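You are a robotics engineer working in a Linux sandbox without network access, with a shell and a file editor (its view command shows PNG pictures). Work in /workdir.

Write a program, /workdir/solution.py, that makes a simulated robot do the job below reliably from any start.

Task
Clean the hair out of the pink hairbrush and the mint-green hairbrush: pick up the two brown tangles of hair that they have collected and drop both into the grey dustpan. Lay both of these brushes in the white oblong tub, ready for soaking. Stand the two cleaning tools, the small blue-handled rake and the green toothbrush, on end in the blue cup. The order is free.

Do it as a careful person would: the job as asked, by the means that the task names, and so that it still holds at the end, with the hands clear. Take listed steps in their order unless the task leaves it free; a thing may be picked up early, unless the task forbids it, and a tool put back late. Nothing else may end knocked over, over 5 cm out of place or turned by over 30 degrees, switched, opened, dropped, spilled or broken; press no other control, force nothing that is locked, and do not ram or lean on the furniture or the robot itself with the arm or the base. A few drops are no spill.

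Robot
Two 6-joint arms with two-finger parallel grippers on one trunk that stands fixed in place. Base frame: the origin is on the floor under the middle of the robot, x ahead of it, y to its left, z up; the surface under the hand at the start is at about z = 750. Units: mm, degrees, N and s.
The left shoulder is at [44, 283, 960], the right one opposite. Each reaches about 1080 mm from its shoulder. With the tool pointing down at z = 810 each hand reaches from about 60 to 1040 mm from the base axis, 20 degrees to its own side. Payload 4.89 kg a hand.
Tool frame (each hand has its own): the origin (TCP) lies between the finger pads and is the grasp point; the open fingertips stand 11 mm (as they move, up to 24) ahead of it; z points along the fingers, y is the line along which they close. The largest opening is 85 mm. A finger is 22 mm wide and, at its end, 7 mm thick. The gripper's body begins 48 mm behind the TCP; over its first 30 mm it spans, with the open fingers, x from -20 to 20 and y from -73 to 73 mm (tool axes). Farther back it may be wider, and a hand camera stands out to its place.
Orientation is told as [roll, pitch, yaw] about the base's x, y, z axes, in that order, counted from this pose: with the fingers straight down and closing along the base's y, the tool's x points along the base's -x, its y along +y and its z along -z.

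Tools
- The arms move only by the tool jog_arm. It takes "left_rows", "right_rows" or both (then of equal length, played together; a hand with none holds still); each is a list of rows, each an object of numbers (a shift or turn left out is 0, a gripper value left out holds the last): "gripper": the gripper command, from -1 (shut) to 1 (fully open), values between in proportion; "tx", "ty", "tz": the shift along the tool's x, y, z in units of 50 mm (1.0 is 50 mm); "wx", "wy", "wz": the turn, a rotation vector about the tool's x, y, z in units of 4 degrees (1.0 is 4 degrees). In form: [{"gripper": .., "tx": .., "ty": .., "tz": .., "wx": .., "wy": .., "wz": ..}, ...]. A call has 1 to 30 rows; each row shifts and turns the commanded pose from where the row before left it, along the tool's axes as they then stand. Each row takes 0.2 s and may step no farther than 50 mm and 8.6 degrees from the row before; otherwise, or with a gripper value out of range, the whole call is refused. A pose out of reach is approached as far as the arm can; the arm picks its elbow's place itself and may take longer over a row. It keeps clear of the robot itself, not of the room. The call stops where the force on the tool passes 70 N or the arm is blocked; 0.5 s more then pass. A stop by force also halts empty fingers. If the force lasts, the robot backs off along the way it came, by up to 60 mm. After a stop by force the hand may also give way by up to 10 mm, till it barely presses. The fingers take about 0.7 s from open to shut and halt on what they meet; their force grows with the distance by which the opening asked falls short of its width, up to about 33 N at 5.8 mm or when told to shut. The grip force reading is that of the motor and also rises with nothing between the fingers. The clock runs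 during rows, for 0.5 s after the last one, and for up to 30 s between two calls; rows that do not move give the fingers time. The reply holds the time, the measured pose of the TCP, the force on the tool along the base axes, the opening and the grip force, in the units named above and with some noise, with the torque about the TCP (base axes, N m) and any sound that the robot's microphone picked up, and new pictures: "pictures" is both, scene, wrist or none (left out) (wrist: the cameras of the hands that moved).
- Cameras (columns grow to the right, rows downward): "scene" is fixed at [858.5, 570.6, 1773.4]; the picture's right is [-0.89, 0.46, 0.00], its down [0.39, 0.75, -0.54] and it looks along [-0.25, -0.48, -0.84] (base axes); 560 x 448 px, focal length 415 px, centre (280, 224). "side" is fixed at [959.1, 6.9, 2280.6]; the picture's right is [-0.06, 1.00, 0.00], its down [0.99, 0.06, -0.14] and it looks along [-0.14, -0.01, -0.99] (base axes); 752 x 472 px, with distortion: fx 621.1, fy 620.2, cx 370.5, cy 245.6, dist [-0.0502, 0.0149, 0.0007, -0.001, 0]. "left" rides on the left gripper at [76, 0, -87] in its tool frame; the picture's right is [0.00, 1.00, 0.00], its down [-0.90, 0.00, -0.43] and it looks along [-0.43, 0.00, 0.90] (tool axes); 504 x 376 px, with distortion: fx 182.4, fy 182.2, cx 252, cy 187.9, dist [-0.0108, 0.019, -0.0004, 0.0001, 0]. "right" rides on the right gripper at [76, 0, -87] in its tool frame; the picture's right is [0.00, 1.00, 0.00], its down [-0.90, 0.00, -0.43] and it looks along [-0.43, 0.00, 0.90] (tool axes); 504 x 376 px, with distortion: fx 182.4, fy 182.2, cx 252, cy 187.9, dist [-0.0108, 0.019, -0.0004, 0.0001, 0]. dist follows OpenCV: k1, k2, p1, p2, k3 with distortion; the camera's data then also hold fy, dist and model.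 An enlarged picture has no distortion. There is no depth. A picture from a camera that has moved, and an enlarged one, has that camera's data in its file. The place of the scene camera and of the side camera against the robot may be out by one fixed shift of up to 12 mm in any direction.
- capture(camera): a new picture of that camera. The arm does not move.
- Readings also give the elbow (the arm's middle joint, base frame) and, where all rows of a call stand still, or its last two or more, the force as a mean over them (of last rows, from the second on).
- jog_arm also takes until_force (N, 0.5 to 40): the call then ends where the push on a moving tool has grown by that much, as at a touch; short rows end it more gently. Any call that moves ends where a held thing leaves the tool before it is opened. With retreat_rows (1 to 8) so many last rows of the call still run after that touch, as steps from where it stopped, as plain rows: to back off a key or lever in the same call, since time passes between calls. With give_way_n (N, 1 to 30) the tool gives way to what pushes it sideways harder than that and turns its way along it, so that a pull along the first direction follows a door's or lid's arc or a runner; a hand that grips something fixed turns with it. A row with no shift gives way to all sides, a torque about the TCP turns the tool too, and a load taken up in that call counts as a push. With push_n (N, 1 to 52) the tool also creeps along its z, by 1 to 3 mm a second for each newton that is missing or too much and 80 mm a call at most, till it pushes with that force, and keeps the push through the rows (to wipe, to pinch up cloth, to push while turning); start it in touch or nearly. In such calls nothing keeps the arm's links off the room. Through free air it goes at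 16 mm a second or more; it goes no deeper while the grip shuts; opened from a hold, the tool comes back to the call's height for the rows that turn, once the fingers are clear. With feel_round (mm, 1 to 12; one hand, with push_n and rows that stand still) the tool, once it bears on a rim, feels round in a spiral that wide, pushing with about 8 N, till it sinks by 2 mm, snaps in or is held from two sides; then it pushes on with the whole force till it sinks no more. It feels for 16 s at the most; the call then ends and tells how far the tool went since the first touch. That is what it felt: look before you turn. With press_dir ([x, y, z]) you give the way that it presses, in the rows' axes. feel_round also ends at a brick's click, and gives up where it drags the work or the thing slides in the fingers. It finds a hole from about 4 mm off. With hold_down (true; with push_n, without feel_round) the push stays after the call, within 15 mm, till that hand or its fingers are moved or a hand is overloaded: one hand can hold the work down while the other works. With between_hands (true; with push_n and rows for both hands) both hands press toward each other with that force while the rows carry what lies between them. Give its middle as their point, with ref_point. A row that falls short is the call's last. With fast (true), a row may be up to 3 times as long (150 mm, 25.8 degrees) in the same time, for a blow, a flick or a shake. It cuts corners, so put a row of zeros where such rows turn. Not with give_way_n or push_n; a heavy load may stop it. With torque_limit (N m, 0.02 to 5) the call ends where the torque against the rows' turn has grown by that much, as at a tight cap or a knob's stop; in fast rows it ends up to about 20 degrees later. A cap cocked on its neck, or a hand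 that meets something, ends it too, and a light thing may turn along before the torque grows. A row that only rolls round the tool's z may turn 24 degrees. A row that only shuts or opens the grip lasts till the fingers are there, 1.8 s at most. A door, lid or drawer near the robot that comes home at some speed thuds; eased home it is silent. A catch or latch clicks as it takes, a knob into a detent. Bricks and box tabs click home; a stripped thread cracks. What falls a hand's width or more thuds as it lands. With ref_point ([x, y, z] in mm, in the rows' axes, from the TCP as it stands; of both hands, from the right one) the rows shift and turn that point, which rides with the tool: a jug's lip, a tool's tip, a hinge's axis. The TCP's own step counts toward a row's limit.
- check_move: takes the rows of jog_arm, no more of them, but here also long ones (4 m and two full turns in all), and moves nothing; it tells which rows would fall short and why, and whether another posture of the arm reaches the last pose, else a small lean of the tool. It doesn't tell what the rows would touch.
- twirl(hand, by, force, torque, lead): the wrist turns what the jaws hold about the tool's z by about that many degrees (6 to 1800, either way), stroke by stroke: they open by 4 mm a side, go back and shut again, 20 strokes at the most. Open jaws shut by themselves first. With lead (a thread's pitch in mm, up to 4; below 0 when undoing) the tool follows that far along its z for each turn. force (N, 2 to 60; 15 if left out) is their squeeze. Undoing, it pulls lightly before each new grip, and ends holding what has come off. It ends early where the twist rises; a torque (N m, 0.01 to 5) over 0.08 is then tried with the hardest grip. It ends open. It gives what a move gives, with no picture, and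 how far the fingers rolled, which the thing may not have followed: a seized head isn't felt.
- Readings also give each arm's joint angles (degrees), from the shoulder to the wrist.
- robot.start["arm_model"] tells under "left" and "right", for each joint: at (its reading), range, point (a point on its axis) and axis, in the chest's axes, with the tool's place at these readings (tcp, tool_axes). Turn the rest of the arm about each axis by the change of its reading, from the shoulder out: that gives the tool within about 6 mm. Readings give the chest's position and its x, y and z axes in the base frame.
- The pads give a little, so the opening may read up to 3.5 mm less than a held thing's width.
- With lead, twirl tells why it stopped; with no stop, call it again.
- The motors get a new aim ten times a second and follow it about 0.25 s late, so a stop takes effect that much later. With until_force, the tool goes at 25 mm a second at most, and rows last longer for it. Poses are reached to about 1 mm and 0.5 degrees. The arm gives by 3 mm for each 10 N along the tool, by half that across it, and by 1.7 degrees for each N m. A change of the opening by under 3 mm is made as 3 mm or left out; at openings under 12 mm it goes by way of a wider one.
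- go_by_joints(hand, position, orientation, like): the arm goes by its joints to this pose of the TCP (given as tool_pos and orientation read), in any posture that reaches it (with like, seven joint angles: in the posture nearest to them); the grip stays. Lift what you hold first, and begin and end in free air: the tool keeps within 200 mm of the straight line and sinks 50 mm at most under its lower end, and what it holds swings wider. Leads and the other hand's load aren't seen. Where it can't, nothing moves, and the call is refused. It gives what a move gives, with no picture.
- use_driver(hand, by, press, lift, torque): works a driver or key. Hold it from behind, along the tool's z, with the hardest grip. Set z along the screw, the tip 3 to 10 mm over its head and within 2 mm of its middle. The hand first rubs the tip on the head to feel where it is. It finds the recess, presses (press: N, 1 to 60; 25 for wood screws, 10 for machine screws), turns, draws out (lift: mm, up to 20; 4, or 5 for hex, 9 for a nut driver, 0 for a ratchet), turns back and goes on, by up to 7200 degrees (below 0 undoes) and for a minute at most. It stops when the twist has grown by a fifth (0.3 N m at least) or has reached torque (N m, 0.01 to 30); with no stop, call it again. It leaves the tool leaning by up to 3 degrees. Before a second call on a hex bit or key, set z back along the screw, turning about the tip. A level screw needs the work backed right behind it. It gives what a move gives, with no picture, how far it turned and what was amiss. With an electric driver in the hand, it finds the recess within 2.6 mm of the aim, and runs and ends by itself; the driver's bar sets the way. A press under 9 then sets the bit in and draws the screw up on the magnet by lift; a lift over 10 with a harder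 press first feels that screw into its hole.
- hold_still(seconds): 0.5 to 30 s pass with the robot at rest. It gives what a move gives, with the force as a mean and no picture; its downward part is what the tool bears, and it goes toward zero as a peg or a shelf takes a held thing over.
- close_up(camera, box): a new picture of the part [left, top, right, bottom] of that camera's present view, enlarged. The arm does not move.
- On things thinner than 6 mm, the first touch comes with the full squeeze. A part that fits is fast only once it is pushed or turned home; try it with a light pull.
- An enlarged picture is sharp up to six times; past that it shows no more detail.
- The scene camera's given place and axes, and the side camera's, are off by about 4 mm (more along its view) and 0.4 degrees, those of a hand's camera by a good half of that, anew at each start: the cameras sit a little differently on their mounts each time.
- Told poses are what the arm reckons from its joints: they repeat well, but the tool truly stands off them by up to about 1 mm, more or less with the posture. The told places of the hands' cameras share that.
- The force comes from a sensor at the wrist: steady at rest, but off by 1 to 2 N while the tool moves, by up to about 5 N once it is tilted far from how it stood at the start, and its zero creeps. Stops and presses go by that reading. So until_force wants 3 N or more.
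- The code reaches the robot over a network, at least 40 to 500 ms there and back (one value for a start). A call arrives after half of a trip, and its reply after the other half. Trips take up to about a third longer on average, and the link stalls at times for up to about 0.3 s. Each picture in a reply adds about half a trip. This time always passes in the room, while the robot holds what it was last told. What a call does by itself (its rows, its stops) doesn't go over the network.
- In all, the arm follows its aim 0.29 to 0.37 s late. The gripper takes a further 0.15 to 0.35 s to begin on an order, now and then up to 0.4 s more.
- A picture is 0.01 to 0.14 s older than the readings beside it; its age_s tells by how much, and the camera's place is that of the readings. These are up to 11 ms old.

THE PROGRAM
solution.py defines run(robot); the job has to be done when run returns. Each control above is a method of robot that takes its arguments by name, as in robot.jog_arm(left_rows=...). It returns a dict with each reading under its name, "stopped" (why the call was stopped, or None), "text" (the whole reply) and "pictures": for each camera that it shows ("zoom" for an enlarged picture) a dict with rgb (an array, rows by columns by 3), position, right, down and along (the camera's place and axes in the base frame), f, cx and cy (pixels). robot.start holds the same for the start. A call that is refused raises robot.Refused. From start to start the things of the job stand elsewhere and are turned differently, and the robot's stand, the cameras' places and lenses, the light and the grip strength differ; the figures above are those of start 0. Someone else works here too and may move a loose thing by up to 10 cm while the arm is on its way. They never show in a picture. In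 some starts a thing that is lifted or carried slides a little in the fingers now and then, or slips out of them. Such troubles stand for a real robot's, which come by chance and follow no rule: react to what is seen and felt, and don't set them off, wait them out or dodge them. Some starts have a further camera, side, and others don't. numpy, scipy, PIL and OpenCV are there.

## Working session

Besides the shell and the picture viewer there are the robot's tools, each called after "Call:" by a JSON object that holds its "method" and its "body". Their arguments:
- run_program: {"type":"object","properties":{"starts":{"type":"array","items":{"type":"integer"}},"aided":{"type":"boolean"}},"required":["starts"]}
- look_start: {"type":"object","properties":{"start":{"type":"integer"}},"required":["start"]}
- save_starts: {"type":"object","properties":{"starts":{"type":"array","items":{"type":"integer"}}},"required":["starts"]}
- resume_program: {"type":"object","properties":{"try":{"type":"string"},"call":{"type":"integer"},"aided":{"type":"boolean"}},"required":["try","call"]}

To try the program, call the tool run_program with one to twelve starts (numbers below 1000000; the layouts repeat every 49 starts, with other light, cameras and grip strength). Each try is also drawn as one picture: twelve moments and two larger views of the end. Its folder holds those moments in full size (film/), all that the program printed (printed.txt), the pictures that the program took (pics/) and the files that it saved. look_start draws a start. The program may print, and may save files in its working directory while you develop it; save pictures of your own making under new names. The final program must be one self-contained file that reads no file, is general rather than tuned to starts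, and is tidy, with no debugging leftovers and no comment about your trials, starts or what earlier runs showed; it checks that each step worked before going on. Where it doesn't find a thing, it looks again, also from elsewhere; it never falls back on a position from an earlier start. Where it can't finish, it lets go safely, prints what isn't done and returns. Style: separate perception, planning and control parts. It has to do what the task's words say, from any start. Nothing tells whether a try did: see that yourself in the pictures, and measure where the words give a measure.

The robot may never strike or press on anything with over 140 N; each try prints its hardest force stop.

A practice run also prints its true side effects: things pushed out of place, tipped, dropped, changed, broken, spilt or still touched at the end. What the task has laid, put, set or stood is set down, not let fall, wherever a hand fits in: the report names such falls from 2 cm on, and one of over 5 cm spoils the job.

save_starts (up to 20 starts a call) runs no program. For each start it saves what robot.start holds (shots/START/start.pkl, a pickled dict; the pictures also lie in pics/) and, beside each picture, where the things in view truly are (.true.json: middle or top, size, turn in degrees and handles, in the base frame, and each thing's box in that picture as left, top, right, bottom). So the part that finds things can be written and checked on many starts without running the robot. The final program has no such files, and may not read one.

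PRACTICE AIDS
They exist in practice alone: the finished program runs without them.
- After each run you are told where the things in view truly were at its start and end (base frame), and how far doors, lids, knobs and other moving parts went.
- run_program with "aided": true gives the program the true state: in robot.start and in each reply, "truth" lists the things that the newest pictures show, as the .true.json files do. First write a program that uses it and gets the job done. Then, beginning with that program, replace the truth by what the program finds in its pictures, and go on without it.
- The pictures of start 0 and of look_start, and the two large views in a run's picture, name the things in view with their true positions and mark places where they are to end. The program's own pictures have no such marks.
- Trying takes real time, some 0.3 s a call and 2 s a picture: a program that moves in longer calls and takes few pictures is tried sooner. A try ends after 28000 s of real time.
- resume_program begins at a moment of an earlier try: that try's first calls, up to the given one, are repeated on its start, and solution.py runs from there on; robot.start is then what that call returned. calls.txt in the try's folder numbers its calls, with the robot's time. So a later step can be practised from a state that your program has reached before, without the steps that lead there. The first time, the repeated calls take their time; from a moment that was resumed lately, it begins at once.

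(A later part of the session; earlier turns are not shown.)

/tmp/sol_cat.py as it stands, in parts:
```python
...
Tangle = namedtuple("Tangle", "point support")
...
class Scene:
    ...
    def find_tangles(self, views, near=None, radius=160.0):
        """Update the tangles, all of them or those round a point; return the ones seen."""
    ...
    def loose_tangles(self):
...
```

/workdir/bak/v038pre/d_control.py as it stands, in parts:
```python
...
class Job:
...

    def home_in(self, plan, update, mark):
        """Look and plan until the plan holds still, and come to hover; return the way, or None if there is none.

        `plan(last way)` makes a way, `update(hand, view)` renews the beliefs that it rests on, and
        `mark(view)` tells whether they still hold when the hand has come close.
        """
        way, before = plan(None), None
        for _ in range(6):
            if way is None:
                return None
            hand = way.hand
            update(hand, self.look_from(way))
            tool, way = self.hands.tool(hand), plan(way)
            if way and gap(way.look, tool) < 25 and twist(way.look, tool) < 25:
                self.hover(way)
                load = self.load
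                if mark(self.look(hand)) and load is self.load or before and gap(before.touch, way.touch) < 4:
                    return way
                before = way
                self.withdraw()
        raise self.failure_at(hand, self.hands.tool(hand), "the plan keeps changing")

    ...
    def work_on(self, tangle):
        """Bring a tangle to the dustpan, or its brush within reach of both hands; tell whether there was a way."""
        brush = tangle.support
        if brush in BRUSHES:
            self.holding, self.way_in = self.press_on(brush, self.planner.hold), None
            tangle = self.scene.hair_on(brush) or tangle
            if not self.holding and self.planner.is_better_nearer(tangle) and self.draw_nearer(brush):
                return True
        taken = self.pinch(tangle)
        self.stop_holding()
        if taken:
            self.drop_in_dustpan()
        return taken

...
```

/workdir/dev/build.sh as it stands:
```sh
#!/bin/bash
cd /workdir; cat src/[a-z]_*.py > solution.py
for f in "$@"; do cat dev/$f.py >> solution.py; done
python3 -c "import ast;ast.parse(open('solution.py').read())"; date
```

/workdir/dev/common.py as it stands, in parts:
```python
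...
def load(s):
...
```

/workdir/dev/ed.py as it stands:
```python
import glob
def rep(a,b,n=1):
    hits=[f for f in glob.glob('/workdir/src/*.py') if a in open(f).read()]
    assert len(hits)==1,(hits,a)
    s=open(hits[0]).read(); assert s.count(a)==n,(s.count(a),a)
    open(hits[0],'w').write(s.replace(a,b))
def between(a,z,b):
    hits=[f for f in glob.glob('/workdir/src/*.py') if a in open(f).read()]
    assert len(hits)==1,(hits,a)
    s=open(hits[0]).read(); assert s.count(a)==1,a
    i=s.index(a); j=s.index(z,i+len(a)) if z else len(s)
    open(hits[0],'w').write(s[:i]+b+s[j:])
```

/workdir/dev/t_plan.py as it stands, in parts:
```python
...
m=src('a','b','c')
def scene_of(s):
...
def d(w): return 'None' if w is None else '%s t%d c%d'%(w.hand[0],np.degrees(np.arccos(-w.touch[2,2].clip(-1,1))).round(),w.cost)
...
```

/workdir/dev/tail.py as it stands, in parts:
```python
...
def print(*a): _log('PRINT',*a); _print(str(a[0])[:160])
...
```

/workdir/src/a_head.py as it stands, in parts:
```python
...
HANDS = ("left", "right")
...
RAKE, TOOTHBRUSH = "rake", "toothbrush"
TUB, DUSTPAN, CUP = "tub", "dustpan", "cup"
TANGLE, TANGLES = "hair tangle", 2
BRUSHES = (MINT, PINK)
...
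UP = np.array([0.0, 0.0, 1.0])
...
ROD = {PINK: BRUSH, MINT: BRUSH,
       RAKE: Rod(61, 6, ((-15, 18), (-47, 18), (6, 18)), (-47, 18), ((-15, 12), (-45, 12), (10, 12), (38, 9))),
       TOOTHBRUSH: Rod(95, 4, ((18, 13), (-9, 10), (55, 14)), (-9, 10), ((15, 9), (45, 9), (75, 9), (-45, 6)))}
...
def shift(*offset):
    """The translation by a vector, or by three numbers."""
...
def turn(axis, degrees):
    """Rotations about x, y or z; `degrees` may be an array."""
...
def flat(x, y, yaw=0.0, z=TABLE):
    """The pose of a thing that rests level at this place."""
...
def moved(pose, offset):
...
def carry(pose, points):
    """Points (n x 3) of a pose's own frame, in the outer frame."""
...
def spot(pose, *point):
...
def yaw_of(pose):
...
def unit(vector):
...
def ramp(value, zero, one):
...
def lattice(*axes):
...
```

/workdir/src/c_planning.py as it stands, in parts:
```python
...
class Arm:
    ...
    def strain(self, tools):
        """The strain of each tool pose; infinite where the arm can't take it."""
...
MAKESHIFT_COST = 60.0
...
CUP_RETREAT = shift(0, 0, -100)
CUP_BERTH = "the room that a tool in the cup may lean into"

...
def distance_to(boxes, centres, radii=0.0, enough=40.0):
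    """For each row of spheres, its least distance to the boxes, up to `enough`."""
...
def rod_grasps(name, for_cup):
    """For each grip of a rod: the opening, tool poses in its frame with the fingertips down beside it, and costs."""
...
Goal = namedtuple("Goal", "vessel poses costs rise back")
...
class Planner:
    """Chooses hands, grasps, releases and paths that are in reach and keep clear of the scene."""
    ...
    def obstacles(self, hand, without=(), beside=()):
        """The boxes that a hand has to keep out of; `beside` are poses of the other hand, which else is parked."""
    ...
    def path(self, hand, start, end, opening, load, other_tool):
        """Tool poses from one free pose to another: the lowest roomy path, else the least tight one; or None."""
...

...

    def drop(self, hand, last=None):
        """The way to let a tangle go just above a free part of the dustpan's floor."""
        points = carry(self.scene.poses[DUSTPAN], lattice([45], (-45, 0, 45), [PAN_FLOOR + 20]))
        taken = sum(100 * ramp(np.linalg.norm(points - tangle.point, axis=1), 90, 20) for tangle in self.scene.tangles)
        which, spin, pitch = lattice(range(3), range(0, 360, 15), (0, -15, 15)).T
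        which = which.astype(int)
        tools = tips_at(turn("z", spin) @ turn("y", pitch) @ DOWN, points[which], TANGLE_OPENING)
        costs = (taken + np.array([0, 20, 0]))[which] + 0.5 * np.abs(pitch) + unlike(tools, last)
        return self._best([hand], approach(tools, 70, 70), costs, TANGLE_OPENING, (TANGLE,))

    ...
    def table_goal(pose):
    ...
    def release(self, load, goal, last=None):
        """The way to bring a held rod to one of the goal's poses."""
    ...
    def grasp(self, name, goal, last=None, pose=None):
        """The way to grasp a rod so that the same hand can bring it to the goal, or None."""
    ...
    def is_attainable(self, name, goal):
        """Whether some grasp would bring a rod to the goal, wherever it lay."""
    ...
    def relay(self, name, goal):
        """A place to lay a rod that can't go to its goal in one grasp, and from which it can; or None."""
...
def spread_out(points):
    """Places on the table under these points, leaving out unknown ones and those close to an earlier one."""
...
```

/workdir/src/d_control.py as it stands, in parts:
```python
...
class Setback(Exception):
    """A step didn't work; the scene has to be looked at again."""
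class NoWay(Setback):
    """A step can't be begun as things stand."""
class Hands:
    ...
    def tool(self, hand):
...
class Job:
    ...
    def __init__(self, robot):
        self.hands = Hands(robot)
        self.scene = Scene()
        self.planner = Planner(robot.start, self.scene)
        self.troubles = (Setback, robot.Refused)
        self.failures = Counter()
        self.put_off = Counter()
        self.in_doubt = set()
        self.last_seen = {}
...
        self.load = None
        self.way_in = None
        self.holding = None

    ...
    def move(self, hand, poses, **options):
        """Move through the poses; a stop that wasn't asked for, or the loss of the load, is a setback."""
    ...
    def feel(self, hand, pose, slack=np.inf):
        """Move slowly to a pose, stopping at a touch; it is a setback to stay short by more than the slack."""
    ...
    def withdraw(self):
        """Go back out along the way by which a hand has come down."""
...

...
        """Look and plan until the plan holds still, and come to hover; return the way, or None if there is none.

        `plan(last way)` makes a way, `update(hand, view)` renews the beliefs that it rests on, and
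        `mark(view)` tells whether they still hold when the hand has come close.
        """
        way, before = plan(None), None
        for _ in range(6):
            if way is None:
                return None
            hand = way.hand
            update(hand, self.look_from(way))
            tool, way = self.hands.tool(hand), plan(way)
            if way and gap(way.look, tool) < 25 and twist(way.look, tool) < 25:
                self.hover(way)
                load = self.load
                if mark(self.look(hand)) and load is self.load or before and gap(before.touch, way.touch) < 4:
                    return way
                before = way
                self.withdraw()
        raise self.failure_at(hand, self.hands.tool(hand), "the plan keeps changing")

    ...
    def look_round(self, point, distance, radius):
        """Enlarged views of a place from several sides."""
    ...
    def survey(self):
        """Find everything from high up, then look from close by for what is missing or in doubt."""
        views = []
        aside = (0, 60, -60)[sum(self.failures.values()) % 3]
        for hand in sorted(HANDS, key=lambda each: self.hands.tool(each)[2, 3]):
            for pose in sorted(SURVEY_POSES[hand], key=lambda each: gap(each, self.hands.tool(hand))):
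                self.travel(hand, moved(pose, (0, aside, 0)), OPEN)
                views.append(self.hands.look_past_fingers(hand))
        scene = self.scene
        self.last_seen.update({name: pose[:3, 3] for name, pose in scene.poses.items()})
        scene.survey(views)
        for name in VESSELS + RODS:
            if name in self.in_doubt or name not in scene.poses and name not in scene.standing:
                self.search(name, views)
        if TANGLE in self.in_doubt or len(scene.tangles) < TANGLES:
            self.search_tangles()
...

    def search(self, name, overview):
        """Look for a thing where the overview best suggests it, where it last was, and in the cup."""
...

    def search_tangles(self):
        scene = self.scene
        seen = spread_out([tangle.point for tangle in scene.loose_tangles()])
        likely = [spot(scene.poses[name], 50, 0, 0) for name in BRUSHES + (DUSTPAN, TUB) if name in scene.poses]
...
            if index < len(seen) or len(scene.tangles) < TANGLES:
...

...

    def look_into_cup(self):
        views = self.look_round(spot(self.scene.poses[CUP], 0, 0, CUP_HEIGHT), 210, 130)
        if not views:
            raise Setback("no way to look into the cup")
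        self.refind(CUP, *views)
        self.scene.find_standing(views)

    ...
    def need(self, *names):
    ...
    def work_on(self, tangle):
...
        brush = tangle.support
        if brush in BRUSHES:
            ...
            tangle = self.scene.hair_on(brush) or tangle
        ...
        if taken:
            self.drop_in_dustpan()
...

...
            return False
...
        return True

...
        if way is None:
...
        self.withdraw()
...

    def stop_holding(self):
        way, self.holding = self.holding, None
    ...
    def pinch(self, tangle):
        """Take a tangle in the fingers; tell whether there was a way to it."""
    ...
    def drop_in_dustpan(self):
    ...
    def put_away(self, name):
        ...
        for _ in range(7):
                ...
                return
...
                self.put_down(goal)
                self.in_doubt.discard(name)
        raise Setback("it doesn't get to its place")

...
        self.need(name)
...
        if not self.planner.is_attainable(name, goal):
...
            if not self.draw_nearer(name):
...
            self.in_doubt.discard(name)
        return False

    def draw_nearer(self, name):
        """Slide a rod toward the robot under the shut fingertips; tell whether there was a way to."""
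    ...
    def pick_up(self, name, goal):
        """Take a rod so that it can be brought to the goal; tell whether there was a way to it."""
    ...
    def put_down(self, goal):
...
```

```bash
cd /workdir; cat runs/037_start144/log.txt | cut -c1-200 | tail -90; cat dev/sh.py; cat dev/t_plan.py | head -60
```

```text
   9.6   46       tangles [([835, 177, 794], 'mint hairbrush'), ([1130, -67, 780], 'pink hairbrush')] true [[1134, -65, 780], [830, 178, 794]]
   9.6   66 #9 jog l 11 draw_nearer/press_on/home_in/park [400.9, 640.5, 1168.4] [0, 0, 0] w 85.1 F [0.1, -0.4, 0.5] 
  27.6   71 #10 jog r 10 draw_nearer/press_on/home_in [962.0, -143.0, 887.1] [25, 0, -73] w 85.1 F [0.4, 0.1, 0.2] 
  30.4   72 #11 capture right draw_nearer/press_on/home_in shot 4
  30.4   72       locate pink hairbrush [1045. -111.  750.] 24 score 0.94 err 1.5 -1.1 -1.5
  30.4   77 #12 jog r 5 draw_nearer/press_on/home_in/hover [987.7, -134.8, 807.0] [25, 0, -72] w 0.0 F [1.0, 0.0, 0.0] 
  33.4   78 #13 capture right draw_nearer/press_on/home_in shot 5
  33.4   84 #14 jog r 5 draw_nearer/press_on/feel [995.1, -133.0, 787.2] [25, 0, -72] w 0.0 F [1.1, -0.5, 0.7] stopped in row 5 (right hand): the force on the tool changed by as much as was asked; the
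  36.6   87 #15 jog r 3 draw_nearer/press_on [995.1, -133.0, 787.1] [25, 0, -72] w 0.0 F [-0.8, -0.8, 6.3] 
  38.0   97 #16 jog r 13 draw_nearer/press_on [904.0, -172.4, 787.1] [26, 0, -72] w 0.0 F [2.9, 1.1, 5.6] 
  41.4  102 #17 jog r 8 draw_nearer/withdraw [872.3, -182.8, 883.9] [25, 0, -72] w 0.0 F [1.0, -0.2, -0.3] 
  43.9  105 #18 jog r 1 draw_nearer [872.4, -182.5, 884.2] [24, 0, -72] w 85.1 F [0.8, -0.3, -0.2] 
  45.7  106 #19 capture right draw_nearer shot 6
  45.7  106       TRUTH round hair tangle ([1127.0, -46.0, 755.0], None, None)
  45.7  106       TRUTH pink hairbrush ([951.0, -151.0, 764.0], 25.0, 0)
  45.7  107       locate pink hairbrush [ 952. -150.  750.] 25 score 0.94 err 1.4 0.0 -0.2
  45.7  109 #20 capture scene  shot 7
  45.7  115 #21 jog r 12  [1027.7, -85.9, 932.1] [0, -50, 19] w 85.1 F [1.5, -0.5, -0.3] 
  50.4  116 #22 capture right  shot 8
  50.4  118 #23 close_up right  shot 9
  50.4  121 #24 jog r 2  [997.2, -11.9, 917.0] [0, -40, 19] w 85.1 F [1.7, -0.5, -0.4] 
  52.5  122 #25 capture right  shot 10
  52.5  124 #26 close_up right  shot 11
  52.5  127 #27 jog r 4  [1048.9, -162.2, 916.0] [0, -40, 19] w 85.1 F [1.5, 0.1, 0.2] 
  55.1  129 #28 capture right  shot 12
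  55.1  131 #29 close_up right  shot 13
  55.1  131       tangles [([1125, -49, 756], None)] true [[1127, -46, 755], [830, 178, 794]]
  55.1  141 #30 jog r 19 pick_up/home_in/park [400.9, -641.8, 1167.9] [0, 0, 0] w 85.1 F [-0.2, 0.3, -0.1] 
  61.4  147 #31 jog l 9 pick_up/home_in [498.1, 390.0, 878.6] [0, 0, 20] w 85.1 F [-0.1, 0.1, 0.6] 
  64.0  148 #32 capture left pick_up/home_in shot 14
  64.0  149       locate rake [482. 386. 750.] -161 score 0.93 err -1.8 0.3 -0.0
  64.0  152 #33 close_up left pick_up/home_in shot 15
  64.0  152       locate rake [481. 387. 750.] -162 score 1.10 err -1.5 -0.1 -0.8
  64.0  157 #34 jog l 5 pick_up/home_in/hover [496.2, 391.3, 799.3] [0, 0, 18] w 39.7 F [0.2, -0.2, 0.5] 
  67.8  158 #35 capture left pick_up/home_in shot 16
  67.8  163 #36 jog l 6 pick_up/feel [495.6, 390.8, 773.1] [0, 0, 18] w 39.7 F [-0.1, 0.0, 0.6] 
  70.7  166 #37 jog l 1 pick_up [495.8, 391.3, 774.3] [0, 0, 18] w 17.9 F [-0.8, 0.5, 4.1] 
  72.3  177 #38 jog l 16 pick_up/withdraw [595.5, 217.7, 877.2] [0, 0, 18] w 17.9 F [-0.2, -0.1, -0.1] 
  76.4  184 #39 jog l 10 put_down/home_in [667.9, 267.3, 871.6] [0, 0, -60] w 17.9 F [-0.2, -0.4, 0.7] 
  79.2  185 #40 capture left put_down/home_in shot 17
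  79.2  185       TRUTH brush-cleaning rake ([659.0, 281.0, 854.0], 119.0, 0)
  79.2  190 #41 jog l 3 put_down/home_in/hover [667.5, 266.7, 817.1] [0, 0, -60] w 17.9 F [0.3, 0.1, 0.5] 
  81.7  192 #42 capture left put_down/home_in shot 18
  81.7  192       TRUTH brush-cleaning rake ([659.0, 281.0, 799.0], 119.0, 0)
  81.7  199 #43 jog l 9 put_down/feel [667.5, 266.6, 776.3] [0, 0, -60] w 17.9 F [0.0, -0.1, 0.6] 
  85.2  202 #44 jog l 1 put_down [667.4, 266.5, 776.2] [0, 0, -60] w 44.0 F [-0.1, 0.0, 0.5] 
  86.7  206 #45 jog l 7 put_down/withdraw [667.7, 266.3, 871.5] [0, 0, -61] w 44.0 F [0.0, 0.0, -0.4] 
  88.9  211 #46 jog l 1 put_down [667.7, 266.4, 871.4] [0, 0, -61] w 85.1 F [0.0, 0.0, -0.4] 
  91.1  212 #47 capture left put_down shot 19
  91.1  212       TRUTH brush-cleaning rake ([659.0, 280.0, 757.0], 120.0, 0)
  91.1  213       locate rake [660. 279. 750.] 120 score 0.96 err -1.7 -0.5 0.4
  91.1  222 #48 jog l 12 pick_up/home_in/park [397.9, 638.3, 1170.1] [0, -1, 0] w 85.1 F [0.0, -0.3, 0.0] 
  95.5  232 #49 jog r 21 pick_up/home_in [716.5, 187.5, 864.6] [0, 50, -60] w 85.1 F [-1.7, 0.7, -1.1] 
 101.4  234 #50 capture right pick_up/home_in shot 20
 101.4  235       locate rake [659. 283. 750.] 120 score 0.96 err 2.5 -1.3 0.1
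 101.4  237 #51 close_up right pick_up/home_in shot 21
 101.4  238       locate rake [659. 283. 750.] 119 score 1.11 err 2.5 -1.3 -0.8
 101.4  242 #52 jog r 5 pick_up/home_in/hover [686.7, 232.0, 797.9] [0, 50, -61] w 40.0 F [-1.5, 0.0, -0.8] 
 105.2  243 #53 capture right pick_up/home_in shot 22
 105.2  251 #54 jog r 6 pick_up/feel [687.0, 231.7, 773.2] [0, 50, -61] w 40.0 F [-1.6, 0.5, -0.6] 
 109.1  254 #55 jog r 1 pick_up [687.5, 231.2, 774.3] [0, 50, -61] w 17.9 F [-1.4, -0.4, 3.0] 
 110.7  259 #56 jog r 7 pick_up/withdraw [709.7, 193.1, 863.2] [0, 50, -61] w 17.9 F [-1.3, 0.8, -1.7] 
 112.9  275 #57 jog r 30  [952.1, -19.7, 893.5] [-19, 22, 149] w 17.9 F [0.7, 0.1, -0.2] 
 119.8  281 #58 jog r 4  [986.2, -49.1, 883.4] [0, 35, 180] w 17.9 F [1.5, -0.4, -0.4] 
 121.5  282 #59 capture right  shot 23
 121.5  282       TRUTH brush-cleaning rake ([1037.0, -49.0, 852.0], 0.0, 15)
 121.5  289 #60 jog r 3 hover [1002.7, -48.4, 847.4] [0, 35, 180] w 17.9 F [1.3, -0.5, -0.4] 
 123.9  294 #61 jog r 5 feel [1002.9, -48.4, 826.2] [0, 35, 180] w 17.9 F [0.9, -0.1, -0.5] 
 125.7  300 #62 jog r 8 feel [1030.2, -49.3, 826.9] [0, 36, 180] w 17.9 F [1.0, -0.2, -0.5] 
 128.1  301 #63 capture right  shot 24
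 128.1  301       TRUTH brush-cleaning rake ([1081.0, -49.0, 795.0], 1.0, 15)
 128.1  306 #64 jog r 1 feel [1028.0, -49.6, 826.0] [0, 35, 180] w 17.9 F [1.7, -0.6, -0.7] 
 130.2  310 #65 jog r 5 feel [1028.1, -49.5, 804.7] [0, 36, 180] w 17.9 F [1.7, -0.4, 1.0] 
 132.0  312 #66 capture right  shot 25
 132.0  312       TRUTH brush-cleaning rake ([1079.0, -49.0, 773.0], 1.0, 14)
 132.0  317 #67 capture scene  shot 26
 132.0  324 #68 jog r 3  [1007.7, -49.3, 805.2] [0, 35, -180] w 17.9 F [1.9, -0.2, 0.7] 
 134.6  326 #69 capture scene  shot 27
 134.6  326       TRUTH round hair tangle ([1107.0, -46.0, 753.0], None, None)
 134.6  326       TRUTH brush-cleaning rake ([1058.0, -49.0, 774.0], 1.0, 15)
 134.6  334 #70 jog r 7  [958.5, -49.4, 805.5] [0, 35, -180] w 17.9 F [1.9, -0.3, 0.5] 
 137.1  336 #71 capture scene  shot 28
 137.1  336       TRUTH round hair tangle ([1058.0, -46.0, 753.0], None, None)
 137.1  336       TRUTH brush-cleaning rake ([1009.0, -49.0, 774.0], 1.0, 15)
 137.1  345 #72 jog r 11  [878.5, -49.6, 805.6] [0, 35, -180] w 17.9 F [1.6, -0.1, -0.1] 
 140.5  347 #73 capture scene  shot 29
 140.5  347       TRUTH round hair tangle ([978.0, -46.0, 753.0], None, None)
 140.5  347       TRUTH brush-cleaning rake ([929.0, -49.0, 774.0], 1.0, 15)
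 140.5  349 #74 capture right  shot 30
 140.5  350 PRINT The job is done.
#!/usr/bin/env python3
# sh.py cols run:i,j,k ...
import sys;sys.path.insert(0,'/workdir/dev')
from common import *
ims=[]
for a in sys.argv[2:]:
    r,ix=a.split(':');S=pickle.load(open(f'/workdir/runs/{r}/shots.pkl','rb'))
    for i in ix.split(','):
        im=np.ascontiguousarray(S[int(i)]['rgb']).astype(np.float32); im=np.clip(255*(im/np.percentile(im,99.5))**0.75,0,255).astype(np.uint8)
        cv2.putText(im,f'{r} {i}',(4,14),0,0.5,(255,255,0),1); ims.append(im)
if os.path.exists('/workdir/viz/s.png'): os.remove('/workdir/viz/s.png')
sheet(ims,int(sys.argv[1]),'/workdir/viz/s.png',min(1,1600/(504*int(sys.argv[1]))))
from common import *
import time,sys
m=src('a','b','c')
def scene_of(s):
    st,tr=load(s); sc=m.Scene()
    for n,k in NAMES.items():
        c=tr[k].get('centre',tr[k].get('top')); sc.poses[n]=m.flat(c[0],c[1],tr[k]['yaw']+180*(n=='toothbrush'))
    sc.counter,score=m.locate_counter([m.View(st['pictures'][c]) for c in('left','right','side') if c in st['pictures']])
    sc.tangles=[m.Tangle(np.array(tr['round hair tangle']['centre']),m.PINK),m.Tangle(np.array(tr['long hair tangle']['centre']),m.MINT)]
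    return st,sc
def d(w): return 'None' if w is None else '%s t%d c%d'%(w.hand[0],np.degrees(np.arccos(-w.touch[2,2].clip(-1,1))).round(),w.cost)
def hair(P,sc,o):
    for t in sc.tangles:
        h=P.hold(t.support); w=P.pinch(t,0,*([[m.other_hand(h.hand)],None,[h.touch]] if h else []))
        x=t.support[:4]+' %4d %4d '%tuple(t.point[:2])+d(w)+(' hold '+d(h) if w else ' DRAG '+d(P.drag(t.support)))
        if h:
            if P.path(w.hand,m.PARKED[w.hand],w.look,85,None,h.touch) is None: x+=' NOPATH1'
            if P.path(h.hand,h.look,m.PARKED[h.hand],85,None,w.look) is None: x+=' NOPATH2'
        o.append(x)
def lifted(P,sc,n,held,w):
    u=P.lift(m.Load(n,held,w)); a,b=[sc.inset((q@held)[:3,3]) for q in (w.touch,u.look)]
    return u,(' L%d:%d>%d '%(m.gap(u.look,w.look).round(),a,b) if min(a,b)<150 or m.gap(u.look,w.look)>1 else '')
def rods(P,sc,o):
    sc.tangles=[]
    for n in m.RODS:
        g=P.goal(n); w=P.grasp(n,g); x=n[:4]+' '
        if not w:
            r=P.relay(n,g)
            if r:
                w=P.grasp(n,r); x+='relay '+d(w)+' '; held=m.inverse(w.touch)@sc.poses.pop(n); rel=P.release(m.Load(n,held,w),r)
                w,xx=lifted(P,sc,n,held,w); x+=xx
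                if P.path(w.hand,w.look,rel.look,20,m.carry(held,m.skin(n)),m.PARKED[m.other_hand(w.hand)]) is None: x+=' NOPATH'
                sc.poses[n]=m.moved(r.poses[0],-2*m.UP); w=P.grasp(n,g)
            else: x+='DRAG '+d(P.drag(n))+' '
        if w:
            held=m.inverse(w.touch)@sc.poses[n]; rel=P.release(m.Load(n,held,w),g); x+=d(w)+'>'+d(rel)[2:]
            del sc.poses[n]
            w,xx=lifted(P,sc,n,held,w); x+=xx
            if P.path(w.hand,w.look,rel.look,20,m.carry(held,m.skin(n)),m.PARKED[m.other_hand(w.hand)]) is None: x+=' NOPATH'
            if n in m.BRUSHES: q=rel.touch@held; sc.poses[n]=m.flat(*q[:2,3],m.yaw_of(q))
            else: q=rel.touch@held; sc.standing[n]=sc.poses["cup"]@m.turn("z",m.yaw_of(q)-m.yaw_of(sc.poses["cup"]))@m.turn("z",180)@m.shift(-17,0,7)@m.turn("y",116)@m.shift(-61,0,-6); x+=" y%d z%d"%(m.yaw_of(q),q[2,3])
        else: del sc.poses[n]
        o.append(x)
if __name__=='__main__':
  for s in map(int,sys.argv[2:]) if sys.argv[2:] else range(47):
    st,sc=scene_of(s); P=m.Planner(st,sc); o=[]; t0=time.time()
    if 'h' in sys.argv[1]: hair(P,sc,o)
    if 'r' in sys.argv[1]: rods(P,sc,o)
    print(s,' | '.join(o),'%.0fs'%(time.time()-t0),flush=True)
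```

```bash
cd /workdir; grep -c rake_nearer src/d_control.py; mkdir -p bak/v038pre && cp src/* bak/v038pre/; cat > /tmp/e.py <<'EOF'
import sys; sys.path.insert(0,'/workdir/dev')
from ed import *
rep('''CUP_RETREAT = shift(0, 0, -100)
''','''RAKE_POISE, RAKE_STROKE = np.array([-12.0, 0.0, 22.0]), 150
CUP_RETREAT = shift(0, 0, -100)
''')
rep('''    def drop(self, hand, last=None):
''','''    def raking_goal(self, tangle):
        """Poses of the rake poised before a tangle, with a free lane for the tines and the hand to go back along."""
        heading, pitch = lattice(range(-60, 61, 10), (25, 20, 15)).T
        lanes = flat(*tangle.point[:2], heading)
        boxes = self.obstacles(HANDS[0], (RAKE, TANGLE))
        back = lattice(range(-RAKE_STROKE - 80, -20, 10), [0], [0])
        room = np.minimum(distance_to(boxes, carry(lanes, back + (0, 0, 10)), 20),
                          distance_to(boxes, carry(lanes, back + (-90, 0, 85)), 50))
        poses = lanes @ shift(RAKE_POISE) @ turn("y", pitch) @ shift(-ROD[RAKE].half_length, 0, 0)
        costs = 25 - pitch + 0.3 * np.abs(heading) + 20 * ramp(room, 20, 0)
        return Goal(None, poses[room > 0], costs[room > 0], 20, 40)

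    def drop(self, hand, last=None):
''')
rep('''        self.last_seen = {}
''','''        self.last_seen = {}
        self.hair_places = []
''')
between('''    def search_tangles(self):''','''    def look_into_cup(self):''','''    def search_tangles(self):
        scene = self.scene
        seen = spread_out([tangle.point for tangle in scene.loose_tangles()])
        likely = [spot(scene.poses[name], 50, 0, 0) for name in BRUSHES + (DUSTPAN, TUB) if name in scene.poses]
        for index, place in enumerate(spread_out(seen + [self.last_seen.get(TANGLE)] + self.hair_places + likely)):
            if index < len(seen) or len(scene.tangles) < TANGLES:
                self.look_for_hair(place)

    def look_for_hair(self, place):
        return self.scene.find_tangles(self.look_round(place, 200, 170), near=place)

''')
rep('''            self.search_tangles()

''','''            self.search_tangles()
        self.hair_places = spread_out([tangle.point for tangle in scene.loose_tangles()] + self.hair_places)

''')
rep('''        """Bring a tangle to the dustpan, or its brush within reach of both hands; tell whether there was a way."""''',
    '''        """Bring a tangle to the dustpan, or at least into better reach; tell whether there was a way."""''')
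rep('''            self.drop_in_dustpan()
        return taken

''','''            self.drop_in_dustpan()
        return taken or tangle.support is None and self.rake_nearer(tangle)

    def rake_nearer(self, tangle):
        """Draw a tangle that the fingers can't get at nearer with the rake; tell whether there was a way to."""
        goal = self.planner.raking_goal(tangle)
        if RAKE not in self.scene.poses or not self.planner.is_attainable(RAKE, goal):
            return False
        if not any(self.take(RAKE, goal) for _ in range(4)):
            raise Setback("the rake can't be taken")
        place = self.load.way.touch @ self.load.pose
        stroke = self.rake_back(goal)
        self.put_down(self.planner.table_goal(place))
        found = self.look_for_hair(tangle.point + 0.7 * stroke)
        if not found or any(np.linalg.norm(each.point - tangle.point) < 15 for each in found):
            raise Setback("it didn't come along with the rake")
        return True

    def rake_back(self, goal):
        """Reach over a tangle with the held rake, set the tines down and draw them back; return that stroke."""
        way = self.home_in(lambda last: self.planner.release(self.load, goal, last))
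        if way is None:
            raise Setback("no way to it with the rake")
        hand, ahead = way.hand, unit((way.touch @ self.load.pose)[:3, 0] * (1, 1, 0))
        self.feel(hand, way.touch, 8)
        for offset in (30 * ahead, -3 * ahead, -RAKE_POISE[2] * UP):
            self.feel(hand, moved(self.hands.tool(hand), offset))
        stroke = -RAKE_STROKE * ahead
        self.move(hand, [moved(self.hands.tool(hand), stroke)], step=8)
        self.way_in = way._replace(above=moved(self.hands.tool(hand), 10 * ahead + 40 * UP), look=moved(way.look, stroke))
        self.withdraw()
        return stroke

''')
rep('''    def home_in(self, plan, update, mark):''','''    def home_in(self, plan, update=lambda hand, view: None, mark=lambda view: True):''')
between('''            self.need(name)
            if not self.planner.grasp(name, goal):''','''    def draw_nearer(self, name):''','''            if self.take(name, goal):
                self.put_down(goal)
                self.in_doubt.discard(name)
        raise Setback("it doesn't get to its place")

    def take(self, name, goal):
        """Pick a rod up for a goal, or else bring it to where that is easier; tell whether it is in the hand."""
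        self.need(name)
        if self.planner.grasp(name, goal):
            return self.pick_up(name, goal)
        if not self.planner.is_attainable(name, goal):
            raise NoWay(f"there is no way to bring the {name} to its place")
        stop = self.planner.relay(name, goal)
        if stop is None:
            if not self.draw_nearer(name):
                raise NoWay(f"there is no way to take the {name}")
        elif self.pick_up(name, stop):
            self.put_down(stop)
            self.in_doubt.discard(name)
        return False

''')
EOF
python3 /tmp/e.py && dev/build.sh && python3 dev/lint.py; awk 'length>120{print FILENAME": "FNR}' src/*; cat > /tmp/t.py <<'EOF'
from t_plan import *
st,sc=scene_of(46); P=m.Planner(st,sc)
sc.poses[m.PINK]=m.flat(951,-151,25)
for p in [(1125,-49),(1133,-22),(1137,-50),(1120,-200),(1120,100),(1100,300)]:
    t=m.Tangle(np.array([*p,756.]),None); sc.tangles=[t]; t0=time.time()
    g=P.raking_goal(t); a=P.is_attainable(m.RAKE,g)
    print(p,'pinch',d(P.pinch(t)),len(g.poses),a,d(P.grasp(m.RAKE,g)),a and P.relay(m.RAKE,g) is not None,round(time.time()-t0,1))
EOF
cd dev; PYTHONPATH=.:$PYTHONPATH python3 /tmp/t.py
```

```text
0
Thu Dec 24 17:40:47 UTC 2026
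unused []
unknown set()
unused in update {'goal'}
long [1793] lines 1975
src/d_control.py: 405
(1125, -49) pinch None 18 True None True 0.8
(1133, -22) pinch None 18 True None False 6.4
(1137, -50) pinch None 12 False None False 0.2
(1120, -200) pinch None 12 True None True 0.5
(1120, 100) pinch None 27 True None True 0.4
(1100, 300) pinch l t40 c42 30 True l t30 c60 True 0.4
```

```bash
cd /workdir; cat > /tmp/t2.py <<'EOF'
from t_plan import *
st,sc=scene_of(46); P=m.Planner(st,sc); arm=P.arms['right']
print(arm.ranges, sc.counter[:3,3], m.yaw_of(sc.counter))
op,gr,co=list(m.rod_grasps(m.RAKE,False))[1]
for g in gr:
    if g[0,2]<0.6: continue
    o=[]
    for pitch in (25,20,15,10,5):
        best=0
        xs=np.arange(1000,1250,2.)
        for hd in (0,10,20):
            poses=m.flat(xs,-40,hd)@m.shift(0,0,22)@m.turn('y',pitch)@m.shift(-61,0,0)
            ok=np.isfinite(arm.strain(poses@g))
            if ok.any(): best=max(best,xs[ok].max())
        o.append(best)
    print(np.degrees(np.arcsin(g[0,2])).round(), g[2,0].round(2), o)
EOF
cd dev; PYTHONPATH=.:$PYTHONPATH python3 /tmp/t2.py
```

```text
[[-166.  166.]
 [ -91.  108.]
 [   4.   -4.]
 [   6.  160.]
 [ -62.  269.]
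 [-166.  166.]
 [-171.  171.]] [ 740. -286.  750.] 0.0
60.0 -0.87 [np.float64(1140.0), np.float64(1160.0), np.float64(1174.0), np.float64(1184.0), np.float64(1192.0)]
60.0 0.87 [np.float64(1122.0), np.float64(1140.0), np.float64(1154.0), np.float64(1162.0), np.float64(1168.0)]
50.0 -0.77 [np.float64(1104.0), np.float64(1128.0), np.float64(1148.0), np.float64(1164.0), np.float64(1176.0)]
50.0 0.77 [np.float64(1088.0), np.float64(1110.0), np.float64(1130.0), np.float64(1144.0), np.float64(1156.0)]
40.0 -0.64 [np.float64(1060.0), np.float64(1088.0), np.float64(1112.0), np.float64(1134.0), np.float64(1152.0)]
40.0 0.64 [np.float64(1048.0), np.float64(1074.0), np.float64(1096.0), np.float64(1116.0), np.float64(1134.0)]
```

```bash
cd /workdir; cat > /tmp/e.py <<'EOF'
import sys; sys.path.insert(0,'/workdir/dev')
from ed import *
rep("range(-60, 61, 10), (25, 20, 15)).T","range(-60, 61, 10), (25, 20, 15, 11)).T")
rep('''        self.move(hand, [moved(self.hands.tool(hand), stroke)], step=8)
        self.way_in = way._replace(above=moved(self.hands.tool(hand), 10 * ahead + 40 * UP), look=moved(way.look, stroke))
''','''        end = moved(self.hands.tool(hand), stroke)
        self.move(hand, [end], step=8)
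        self.way_in = way._replace(above=moved(end, 40 * UP), look=moved(end, 80 * UP))
''')
EOF
python3 /tmp/e.py && dev/build.sh && python3 dev/lint.py; cd dev; PYTHONPATH=.:$PYTHONPATH python3 /tmp/t.py; cd ..; dev/build.sh tail
```

```text
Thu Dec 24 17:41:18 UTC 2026
unused []
unknown set()
unused in update {'goal'}
long [] lines 1976
(1125, -49) pinch None 24 True None True 0.7
(1133, -22) pinch None 24 True None True 1.1
(1137, -50) pinch None 16 False None False 0.1
(1120, -200) pinch None 16 True None True 0.4
(1120, 100) pinch None 36 True None True 0.4
(1100, 300) pinch l t40 c42 40 True l t30 c60 True 0.3
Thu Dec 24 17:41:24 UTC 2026
```

```bash
cd /workdir; cat > /tmp/e.py <<'EOF'
import sys; sys.path.insert(0,'/workdir/dev')
from ed import *
rep("heading, pitch = lattice(range(-60, 61, 10), (25, 20, 15, 11)).T","heading, pitch, short = lattice(range(-60, 61, 10), (25, 20, 15, 11), (12, 22)).T")
rep("RAKE_POISE, RAKE_STROKE = np.array([-12.0, 0.0, 22.0]), 150","RAKE_POISE, RAKE_STROKE = 22, 150")
rep("lanes @ shift(RAKE_POISE) @","lanes @ shift(-short, 0, RAKE_POISE) @")
rep("costs = 25 - pitch + 0.3","costs = 13 - pitch + short + 0.3")
rep("-RAKE_POISE[2] * UP","-RAKE_POISE * UP")
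EOF
python3 /tmp/e.py && dev/build.sh && python3 dev/lint.py; cd dev; PYTHONPATH=.:$PYTHONPATH python3 /tmp/t.py; cd ..; dev/build.sh tail
```

```text
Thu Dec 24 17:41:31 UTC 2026
unused []
unknown set()
unused in update {'goal'}
long [] lines 1976
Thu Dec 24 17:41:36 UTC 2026Traceback (most recent call last):
  File "/tmp/t.py", line 6, in <module>
    g=P.raking_goal(t); a=P.is_attainable(m.RAKE,g)
  File "/tmp/sol_cat.py", line 1098, in raking_goal
    poses = lanes @ shift(-short, 0, RAKE_POISE) @ turn("y", pitch) @ shift(-ROD[RAKE].half_length, 0, 0)
                    ~~~~~^^^^^^^^^^^^^^^^^^^^^^^
  File "/tmp/sol_cat.py", line 70, in shift
    pose[:3, 3] = np.ravel(offset)
                  ~~~~~~~~^^^^^^^^
    return asanyarray(a).ravel(order=order)
           ~~~~~~~~~~^^^
ValueError: setting an array element with a sequence. The requested array has an inhomogeneous shape after 1 dimensions. The detected shape was (3,) + inhomogeneous part.
```

```bash
cd /workdir; cat > /tmp/e.py <<'EOF'
import sys; sys.path.insert(0,'/workdir/dev')
from ed import *
rep("lanes @ shift(-short, 0, RAKE_POISE) @","lanes @ flat(-short, 0, z=RAKE_POISE) @")
EOF
python3 /tmp/e.py && dev/build.sh && python3 dev/lint.py; cd dev; PYTHONPATH=.:$PYTHONPATH python3 /tmp/t.py; cd ..; dev/build.sh tail
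```

```text
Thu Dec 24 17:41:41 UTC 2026
unused []
unknown set()
unused in update {'goal'}
long [] lines 1976
(1125, -49) pinch None 48 True None True 0.5
(1133, -22) pinch None 48 True None True 0.8
(1137, -50) pinch None 32 True None True 0.7
(1120, -200) pinch None 32 True None True 0.5
(1120, 100) pinch None 72 True None True 0.4
(1100, 300) pinch l t40 c42 80 True l t30 c60 True 0.4
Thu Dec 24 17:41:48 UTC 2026
```

Call:
{"method": "run_program", "body": {"starts": [46,95,193,38,44,45], "aided": true}}

```text
start 46: the program ran to its end; ended at 1506 s after 939 calls; force stops 0; side effects: none; picture: runs/038_start46/film.png
truly, at the start (base frame, mm): round hair tangle middle [1134.0, -65.0, 780.0]; dustpan middle [583.0, -1.0, 782.0], turned -85.0 degrees; long hair tangle middle [830.0, 178.0, 794.0]; pink hairbrush middle [1043.0, -111.0, 764.0], turned 25.0 degrees; soaking tub top [703.0, 473.0, 753.0], turned 11.0 degrees; mint hairbrush middle [846.0, 150.0, 764.0], turned 130.0 degrees; brush-cleaning rake middle [480.0, 386.0, 757.0], turned -161.0 degrees; plastic cup middle [778.0, -267.0, 800.0], turned 100.0 degrees; old toothbrush middle [519.0, 235.0, 758.0], turned 7.0 degrees; soaking tub middle [703.0, 473.0, 787.0], turned 11.0 degrees
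truly, at the end (base frame, mm): round hair tangle middle [550.0, -11.0, 760.0]; dustpan middle [548.0, -73.0, 782.0], turned -74.0 degrees; long hair tangle middle [594.0, -73.0, 758.0]; pink hairbrush middle [708.0, 439.0, 768.0], turned 10.0 degrees; soaking tub top [703.0, 474.0, 753.0], turned 11.0 degrees; mint hairbrush middle [695.0, 509.0, 768.0], turned 13.0 degrees; brush-cleaning rake middle [785.0, -274.0, 811.0], turned 141.0 degrees; plastic cup middle [778.0, -267.0, 800.0], turned 100.0 degrees; old toothbrush middle [785.0, -271.0, 844.0], turned -37.0 degrees
truly, parts that move: centre table drawer slides from 0 (shut) to 344 (open) mm: 0 at the start, 0 to 0 on the way, 0 at the end; hair dryer switch slides from 0 (shut) to 24 (open) mm: -0 at the start, -0 to -0 on the way, -0 at the end; top right table drawer slides from 0 (shut) to 344 (open) mm: 0 at the start, 0 to 0 on the way, 0 at the end
hair tangle: it didn't come along with the rake
hair tangle: it didn't come along with the rake
hair tangle: it didn't come along with the rake
hair tangle: it is not seen in the dustpan
hair tangle: it didn't come along with the rake
hair tangle: it is not in the fingers
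hair tangle: not both are seen in the dustpan
hair tangle: not both are seen in the dustpan
hair tangle: not both are seen in the dustpan
hair tangle: not both are seen in the dustpan
toothbrush: it is not in the fingers
toothbrush: it is not in the fingers
Not done: hair tangle

start 95: the program ran to its end; ended at 523 s after 230 calls; force stops 0; side effects: none; picture: runs/038_start95/film.png
truly, at the start (base frame, mm): round hair tangle middle [1134.0, -65.0, 780.0]; dustpan middle [583.0, -1.0, 782.0], turned -85.0 degrees; long hair tangle middle [830.0, 177.0, 794.0]; pink hairbrush middle [1043.0, -111.0, 764.0], turned 25.0 degrees; soaking tub top [703.0, 473.0, 753.0], turned 11.0 degrees; mint hairbrush middle [846.0, 150.0, 764.0], turned 130.0 degrees; brush-cleaning rake middle [480.0, 386.0, 757.0], turned -161.0 degrees; plastic cup middle [778.0, -267.0, 800.0], turned 100.0 degrees; old toothbrush middle [519.0, 235.0, 758.0], turned 7.0 degrees; soaking tub middle [703.0, 473.0, 787.0], turned 11.0 degrees
truly, at the end (base frame, mm): round hair tangle middle [533.0, -45.0, 760.0]; dustpan middle [583.0, -1.0, 782.0], turned -85.0 degrees; long hair tangle middle [622.0, -41.0, 759.0]; pink hairbrush middle [709.0, 438.0, 768.0], turned 12.0 degrees; soaking tub top [703.0, 473.0, 753.0], turned 11.0 degrees; mint hairbrush middle [695.0, 509.0, 768.0], turned 11.0 degrees; brush-cleaning rake middle [786.0, -274.0, 811.0], turned 140.0 degrees; plastic cup middle [778.0, -267.0, 800.0], turned 100.0 degrees; old toothbrush middle [798.0, -258.0, 842.0], turned -12.0 degrees
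truly, parts that move: top right table drawer slides from 0 (shut) to 344 (open) mm: 0 at the start, 0 to 0 on the way, 0 at the end; centre table drawer slides from 0 (shut) to 344 (open) mm: 0 at the start, 0 to 0 on the way, 0 at the end
The job is done.

start 193: the program ran to its end; ended at 733 s after 357 calls; force stops 0; side effects: none; picture: runs/038_start193/film.png
truly, at the start (base frame, mm): round hair tangle middle [1134.0, -65.0, 780.0]; dustpan middle [583.0, -1.0, 782.0], turned -85.0 degrees; long hair tangle middle [830.0, 177.0, 794.0]; pink hairbrush middle [1043.0, -111.0, 764.0], turned 25.0 degrees; soaking tub top [703.0, 473.0, 753.0], turned 11.0 degrees; mint hairbrush middle [846.0, 150.0, 764.0], turned 130.0 degrees; brush-cleaning rake middle [480.0, 386.0, 757.0], turned -161.0 degrees; plastic cup middle [778.0, -267.0, 800.0], turned 100.0 degrees; old toothbrush middle [519.0, 235.0, 758.0], turned 7.0 degrees
truly, at the end (base frame, mm): round hair tangle middle [532.0, -46.0, 760.0]; dustpan middle [583.0, -1.0, 782.0], turned -85.0 degrees; long hair tangle middle [641.0, -69.0, 759.0]; pink hairbrush middle [697.0, 510.0, 768.0], turned 11.0 degrees; soaking tub top [703.0, 473.0, 753.0], turned 11.0 degrees; mint hairbrush middle [710.0, 436.0, 768.0], turned 12.0 degrees; brush-cleaning rake middle [787.0, -274.0, 812.0], turned 145.0 degrees; plastic cup middle [778.0, -267.0, 800.0], turned 100.0 degrees; old toothbrush middle [776.0, -288.0, 841.0], turned -63.0 degrees
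truly, parts that move: top right table drawer slides from 0 (shut) to 344 (open) mm: 0 at the start, 0 to 0 on the way, 0 at the end; centre table drawer slides from 0 (shut) to 344 (open) mm: 0 at the start, 0 to 0 on the way, 0 at the end
hair tangle: it didn't come along with the rake
hair tangle: it didn't come along with the rake
The job is done.

start 38: the program ran to its end; ended at 359 s after 174 calls; force stops 0; side effects: none; picture: runs/038_start38/film.png
truly, at the start (base frame, mm): round hair tangle middle [1068.0, -189.0, 781.0]; dustpan middle [510.0, -159.0, 782.0], turned 87.0 degrees; long hair tangle middle [811.0, -23.0, 794.0]; pink hairbrush middle [1014.0, -265.0, 764.0], turned 53.0 degrees; soaking tub top [924.0, 350.0, 753.0], turned -179.0 degrees; mint hairbrush middle [808.0, 9.0, 764.0], turned -74.0 degrees; brush-cleaning rake middle [669.0, 422.0, 757.0], turned -94.0 degrees; plastic cup middle [826.0, -205.0, 800.0], turned -61.0 degrees; old toothbrush middle [478.0, 265.0, 758.0], turned -122.0 degrees
truly, at the end (base frame, mm): round hair tangle middle [464.0, -114.0, 759.0]; dustpan middle [510.0, -159.0, 782.0], turned 87.0 degrees; long hair tangle middle [559.0, -106.0, 759.0]; pink hairbrush middle [925.0, 316.0, 768.0], turned 3.0 degrees; soaking tub top [924.0, 350.0, 753.0], turned -179.0 degrees; mint hairbrush middle [922.0, 394.0, 768.0], turned 3.0 degrees; brush-cleaning rake middle [838.0, -210.0, 812.0], turned 153.0 degrees; plastic cup middle [826.0, -205.0, 800.0], turned -61.0 degrees; old toothbrush middle [832.0, -211.0, 845.0], turned -33.0 degrees
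truly, parts that move: centre table drawer slides from 0 (shut) to 344 (open) mm: 0 at the start, 0 to 0 on the way, 0 at the end; top right table drawer slides from 0 (shut) to 344 (open) mm: 0 at the start, 0 to 0 on the way, 0 at the end; middle right table drawer slides from 0 (shut) to 344 (open) mm: 0 at the start, 0 to 0 on the way, 0 at the end; top left table drawer slides from 0 (shut) to 344 (open) mm: 0 at the start, 0 to 0 on the way, 0 at the end
The job is done.

start 44: the program ran to its end; ended at 767 s after 329 calls; force stops 0; side effects: none; picture: runs/038_start44/film.png
truly, at the start (base frame, mm): round hair tangle middle [1097.0, -57.0, 781.0]; dustpan middle [573.0, -46.0, 782.0], turned -12.0 degrees; long hair tangle middle [973.0, 57.0, 794.0]; pink hairbrush middle [1030.0, -121.0, 764.0], turned 42.0 degrees; soaking tub top [803.0, 354.0, 753.0], turned -161.0 degrees; mint hairbrush middle [952.0, 79.0, 764.0], turned -35.0 degrees; brush-cleaning rake middle [510.0, 216.0, 757.0], turned 96.0 degrees; plastic cup middle [826.0, -129.0, 800.0], turned 112.0 degrees; old toothbrush middle [473.0, 402.0, 758.0], turned 154.0 degrees
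truly, at the end (base frame, mm): round hair tangle middle [598.0, -96.0, 759.0]; dustpan middle [573.0, -46.0, 782.0], turned -12.0 degrees; long hair tangle middle [624.0, -11.0, 759.0]; pink hairbrush middle [813.0, 316.0, 768.0], turned 18.0 degrees; soaking tub top [803.0, 354.0, 753.0], turned -161.0 degrees; mint hairbrush middle [792.0, 386.0, 768.0], turned 19.0 degrees; brush-cleaning rake middle [835.0, -134.0, 811.0], turned 145.0 degrees; plastic cup middle [826.0, -129.0, 800.0], turned 112.0 degrees; old toothbrush middle [833.0, -133.0, 844.0], turned -25.0 degrees
truly, parts that move: top right table drawer slides from 0 (shut) to 344 (open) mm: 0 at the start, 0 to 0 on the way, 0 at the end
hair tangle: it stayed behind
hair tangle: there is no way to pinch it
toothbrush: it is not in the fingers
toothbrush: it is not in the fingers
The job is done.

start 45: the program ran to its end; ended at 421 s after 184 calls; force stops 0; side effects: none; picture: runs/038_start45/film.png
truly, at the start (base frame, mm): round hair tangle middle [1056.0, 36.0, 781.0]; dustpan middle [495.0, -130.0, 782.0], turned -92.0 degrees; long hair tangle middle [788.0, 152.0, 794.0]; pink hairbrush middle [1016.0, -47.0, 764.0], turned 64.0 degrees; soaking tub top [528.0, 241.0, 753.0], turned 171.0 degrees; mint hairbrush middle [814.0, 133.0, 764.0], turned 154.0 degrees; brush-cleaning rake middle [600.0, 490.0, 757.0], turned 64.0 degrees; plastic cup middle [816.0, -180.0, 800.0], turned -131.0 degrees; old toothbrush middle [498.0, 462.0, 758.0], turned -94.0 degrees; soaking tub middle [528.0, 241.0, 787.0], turned 171.0 degrees
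truly, at the end (base frame, mm): round hair tangle middle [449.0, -180.0, 759.0]; dustpan middle [495.0, -130.0, 782.0], turned -92.0 degrees; long hair tangle middle [526.0, -170.0, 759.0]; pink hairbrush middle [528.0, 213.0, 768.0], turned -13.0 degrees; soaking tub top [528.0, 241.0, 753.0], turned 171.0 degrees; mint hairbrush middle [535.0, 278.0, 768.0], turned -8.0 degrees; brush-cleaning rake middle [827.0, -186.0, 812.0], turned 152.0 degrees; plastic cup middle [816.0, -180.0, 800.0], turned -131.0 degrees; old toothbrush middle [824.0, -184.0, 846.0], turned -26.0 degrees
truly, parts that move: top right table drawer slides from 0 (shut) to 344 (open) mm: 0 at the start, 0 to 0 on the way, 0 at the end
toothbrush: it is not in the fingers
The job is done.
```

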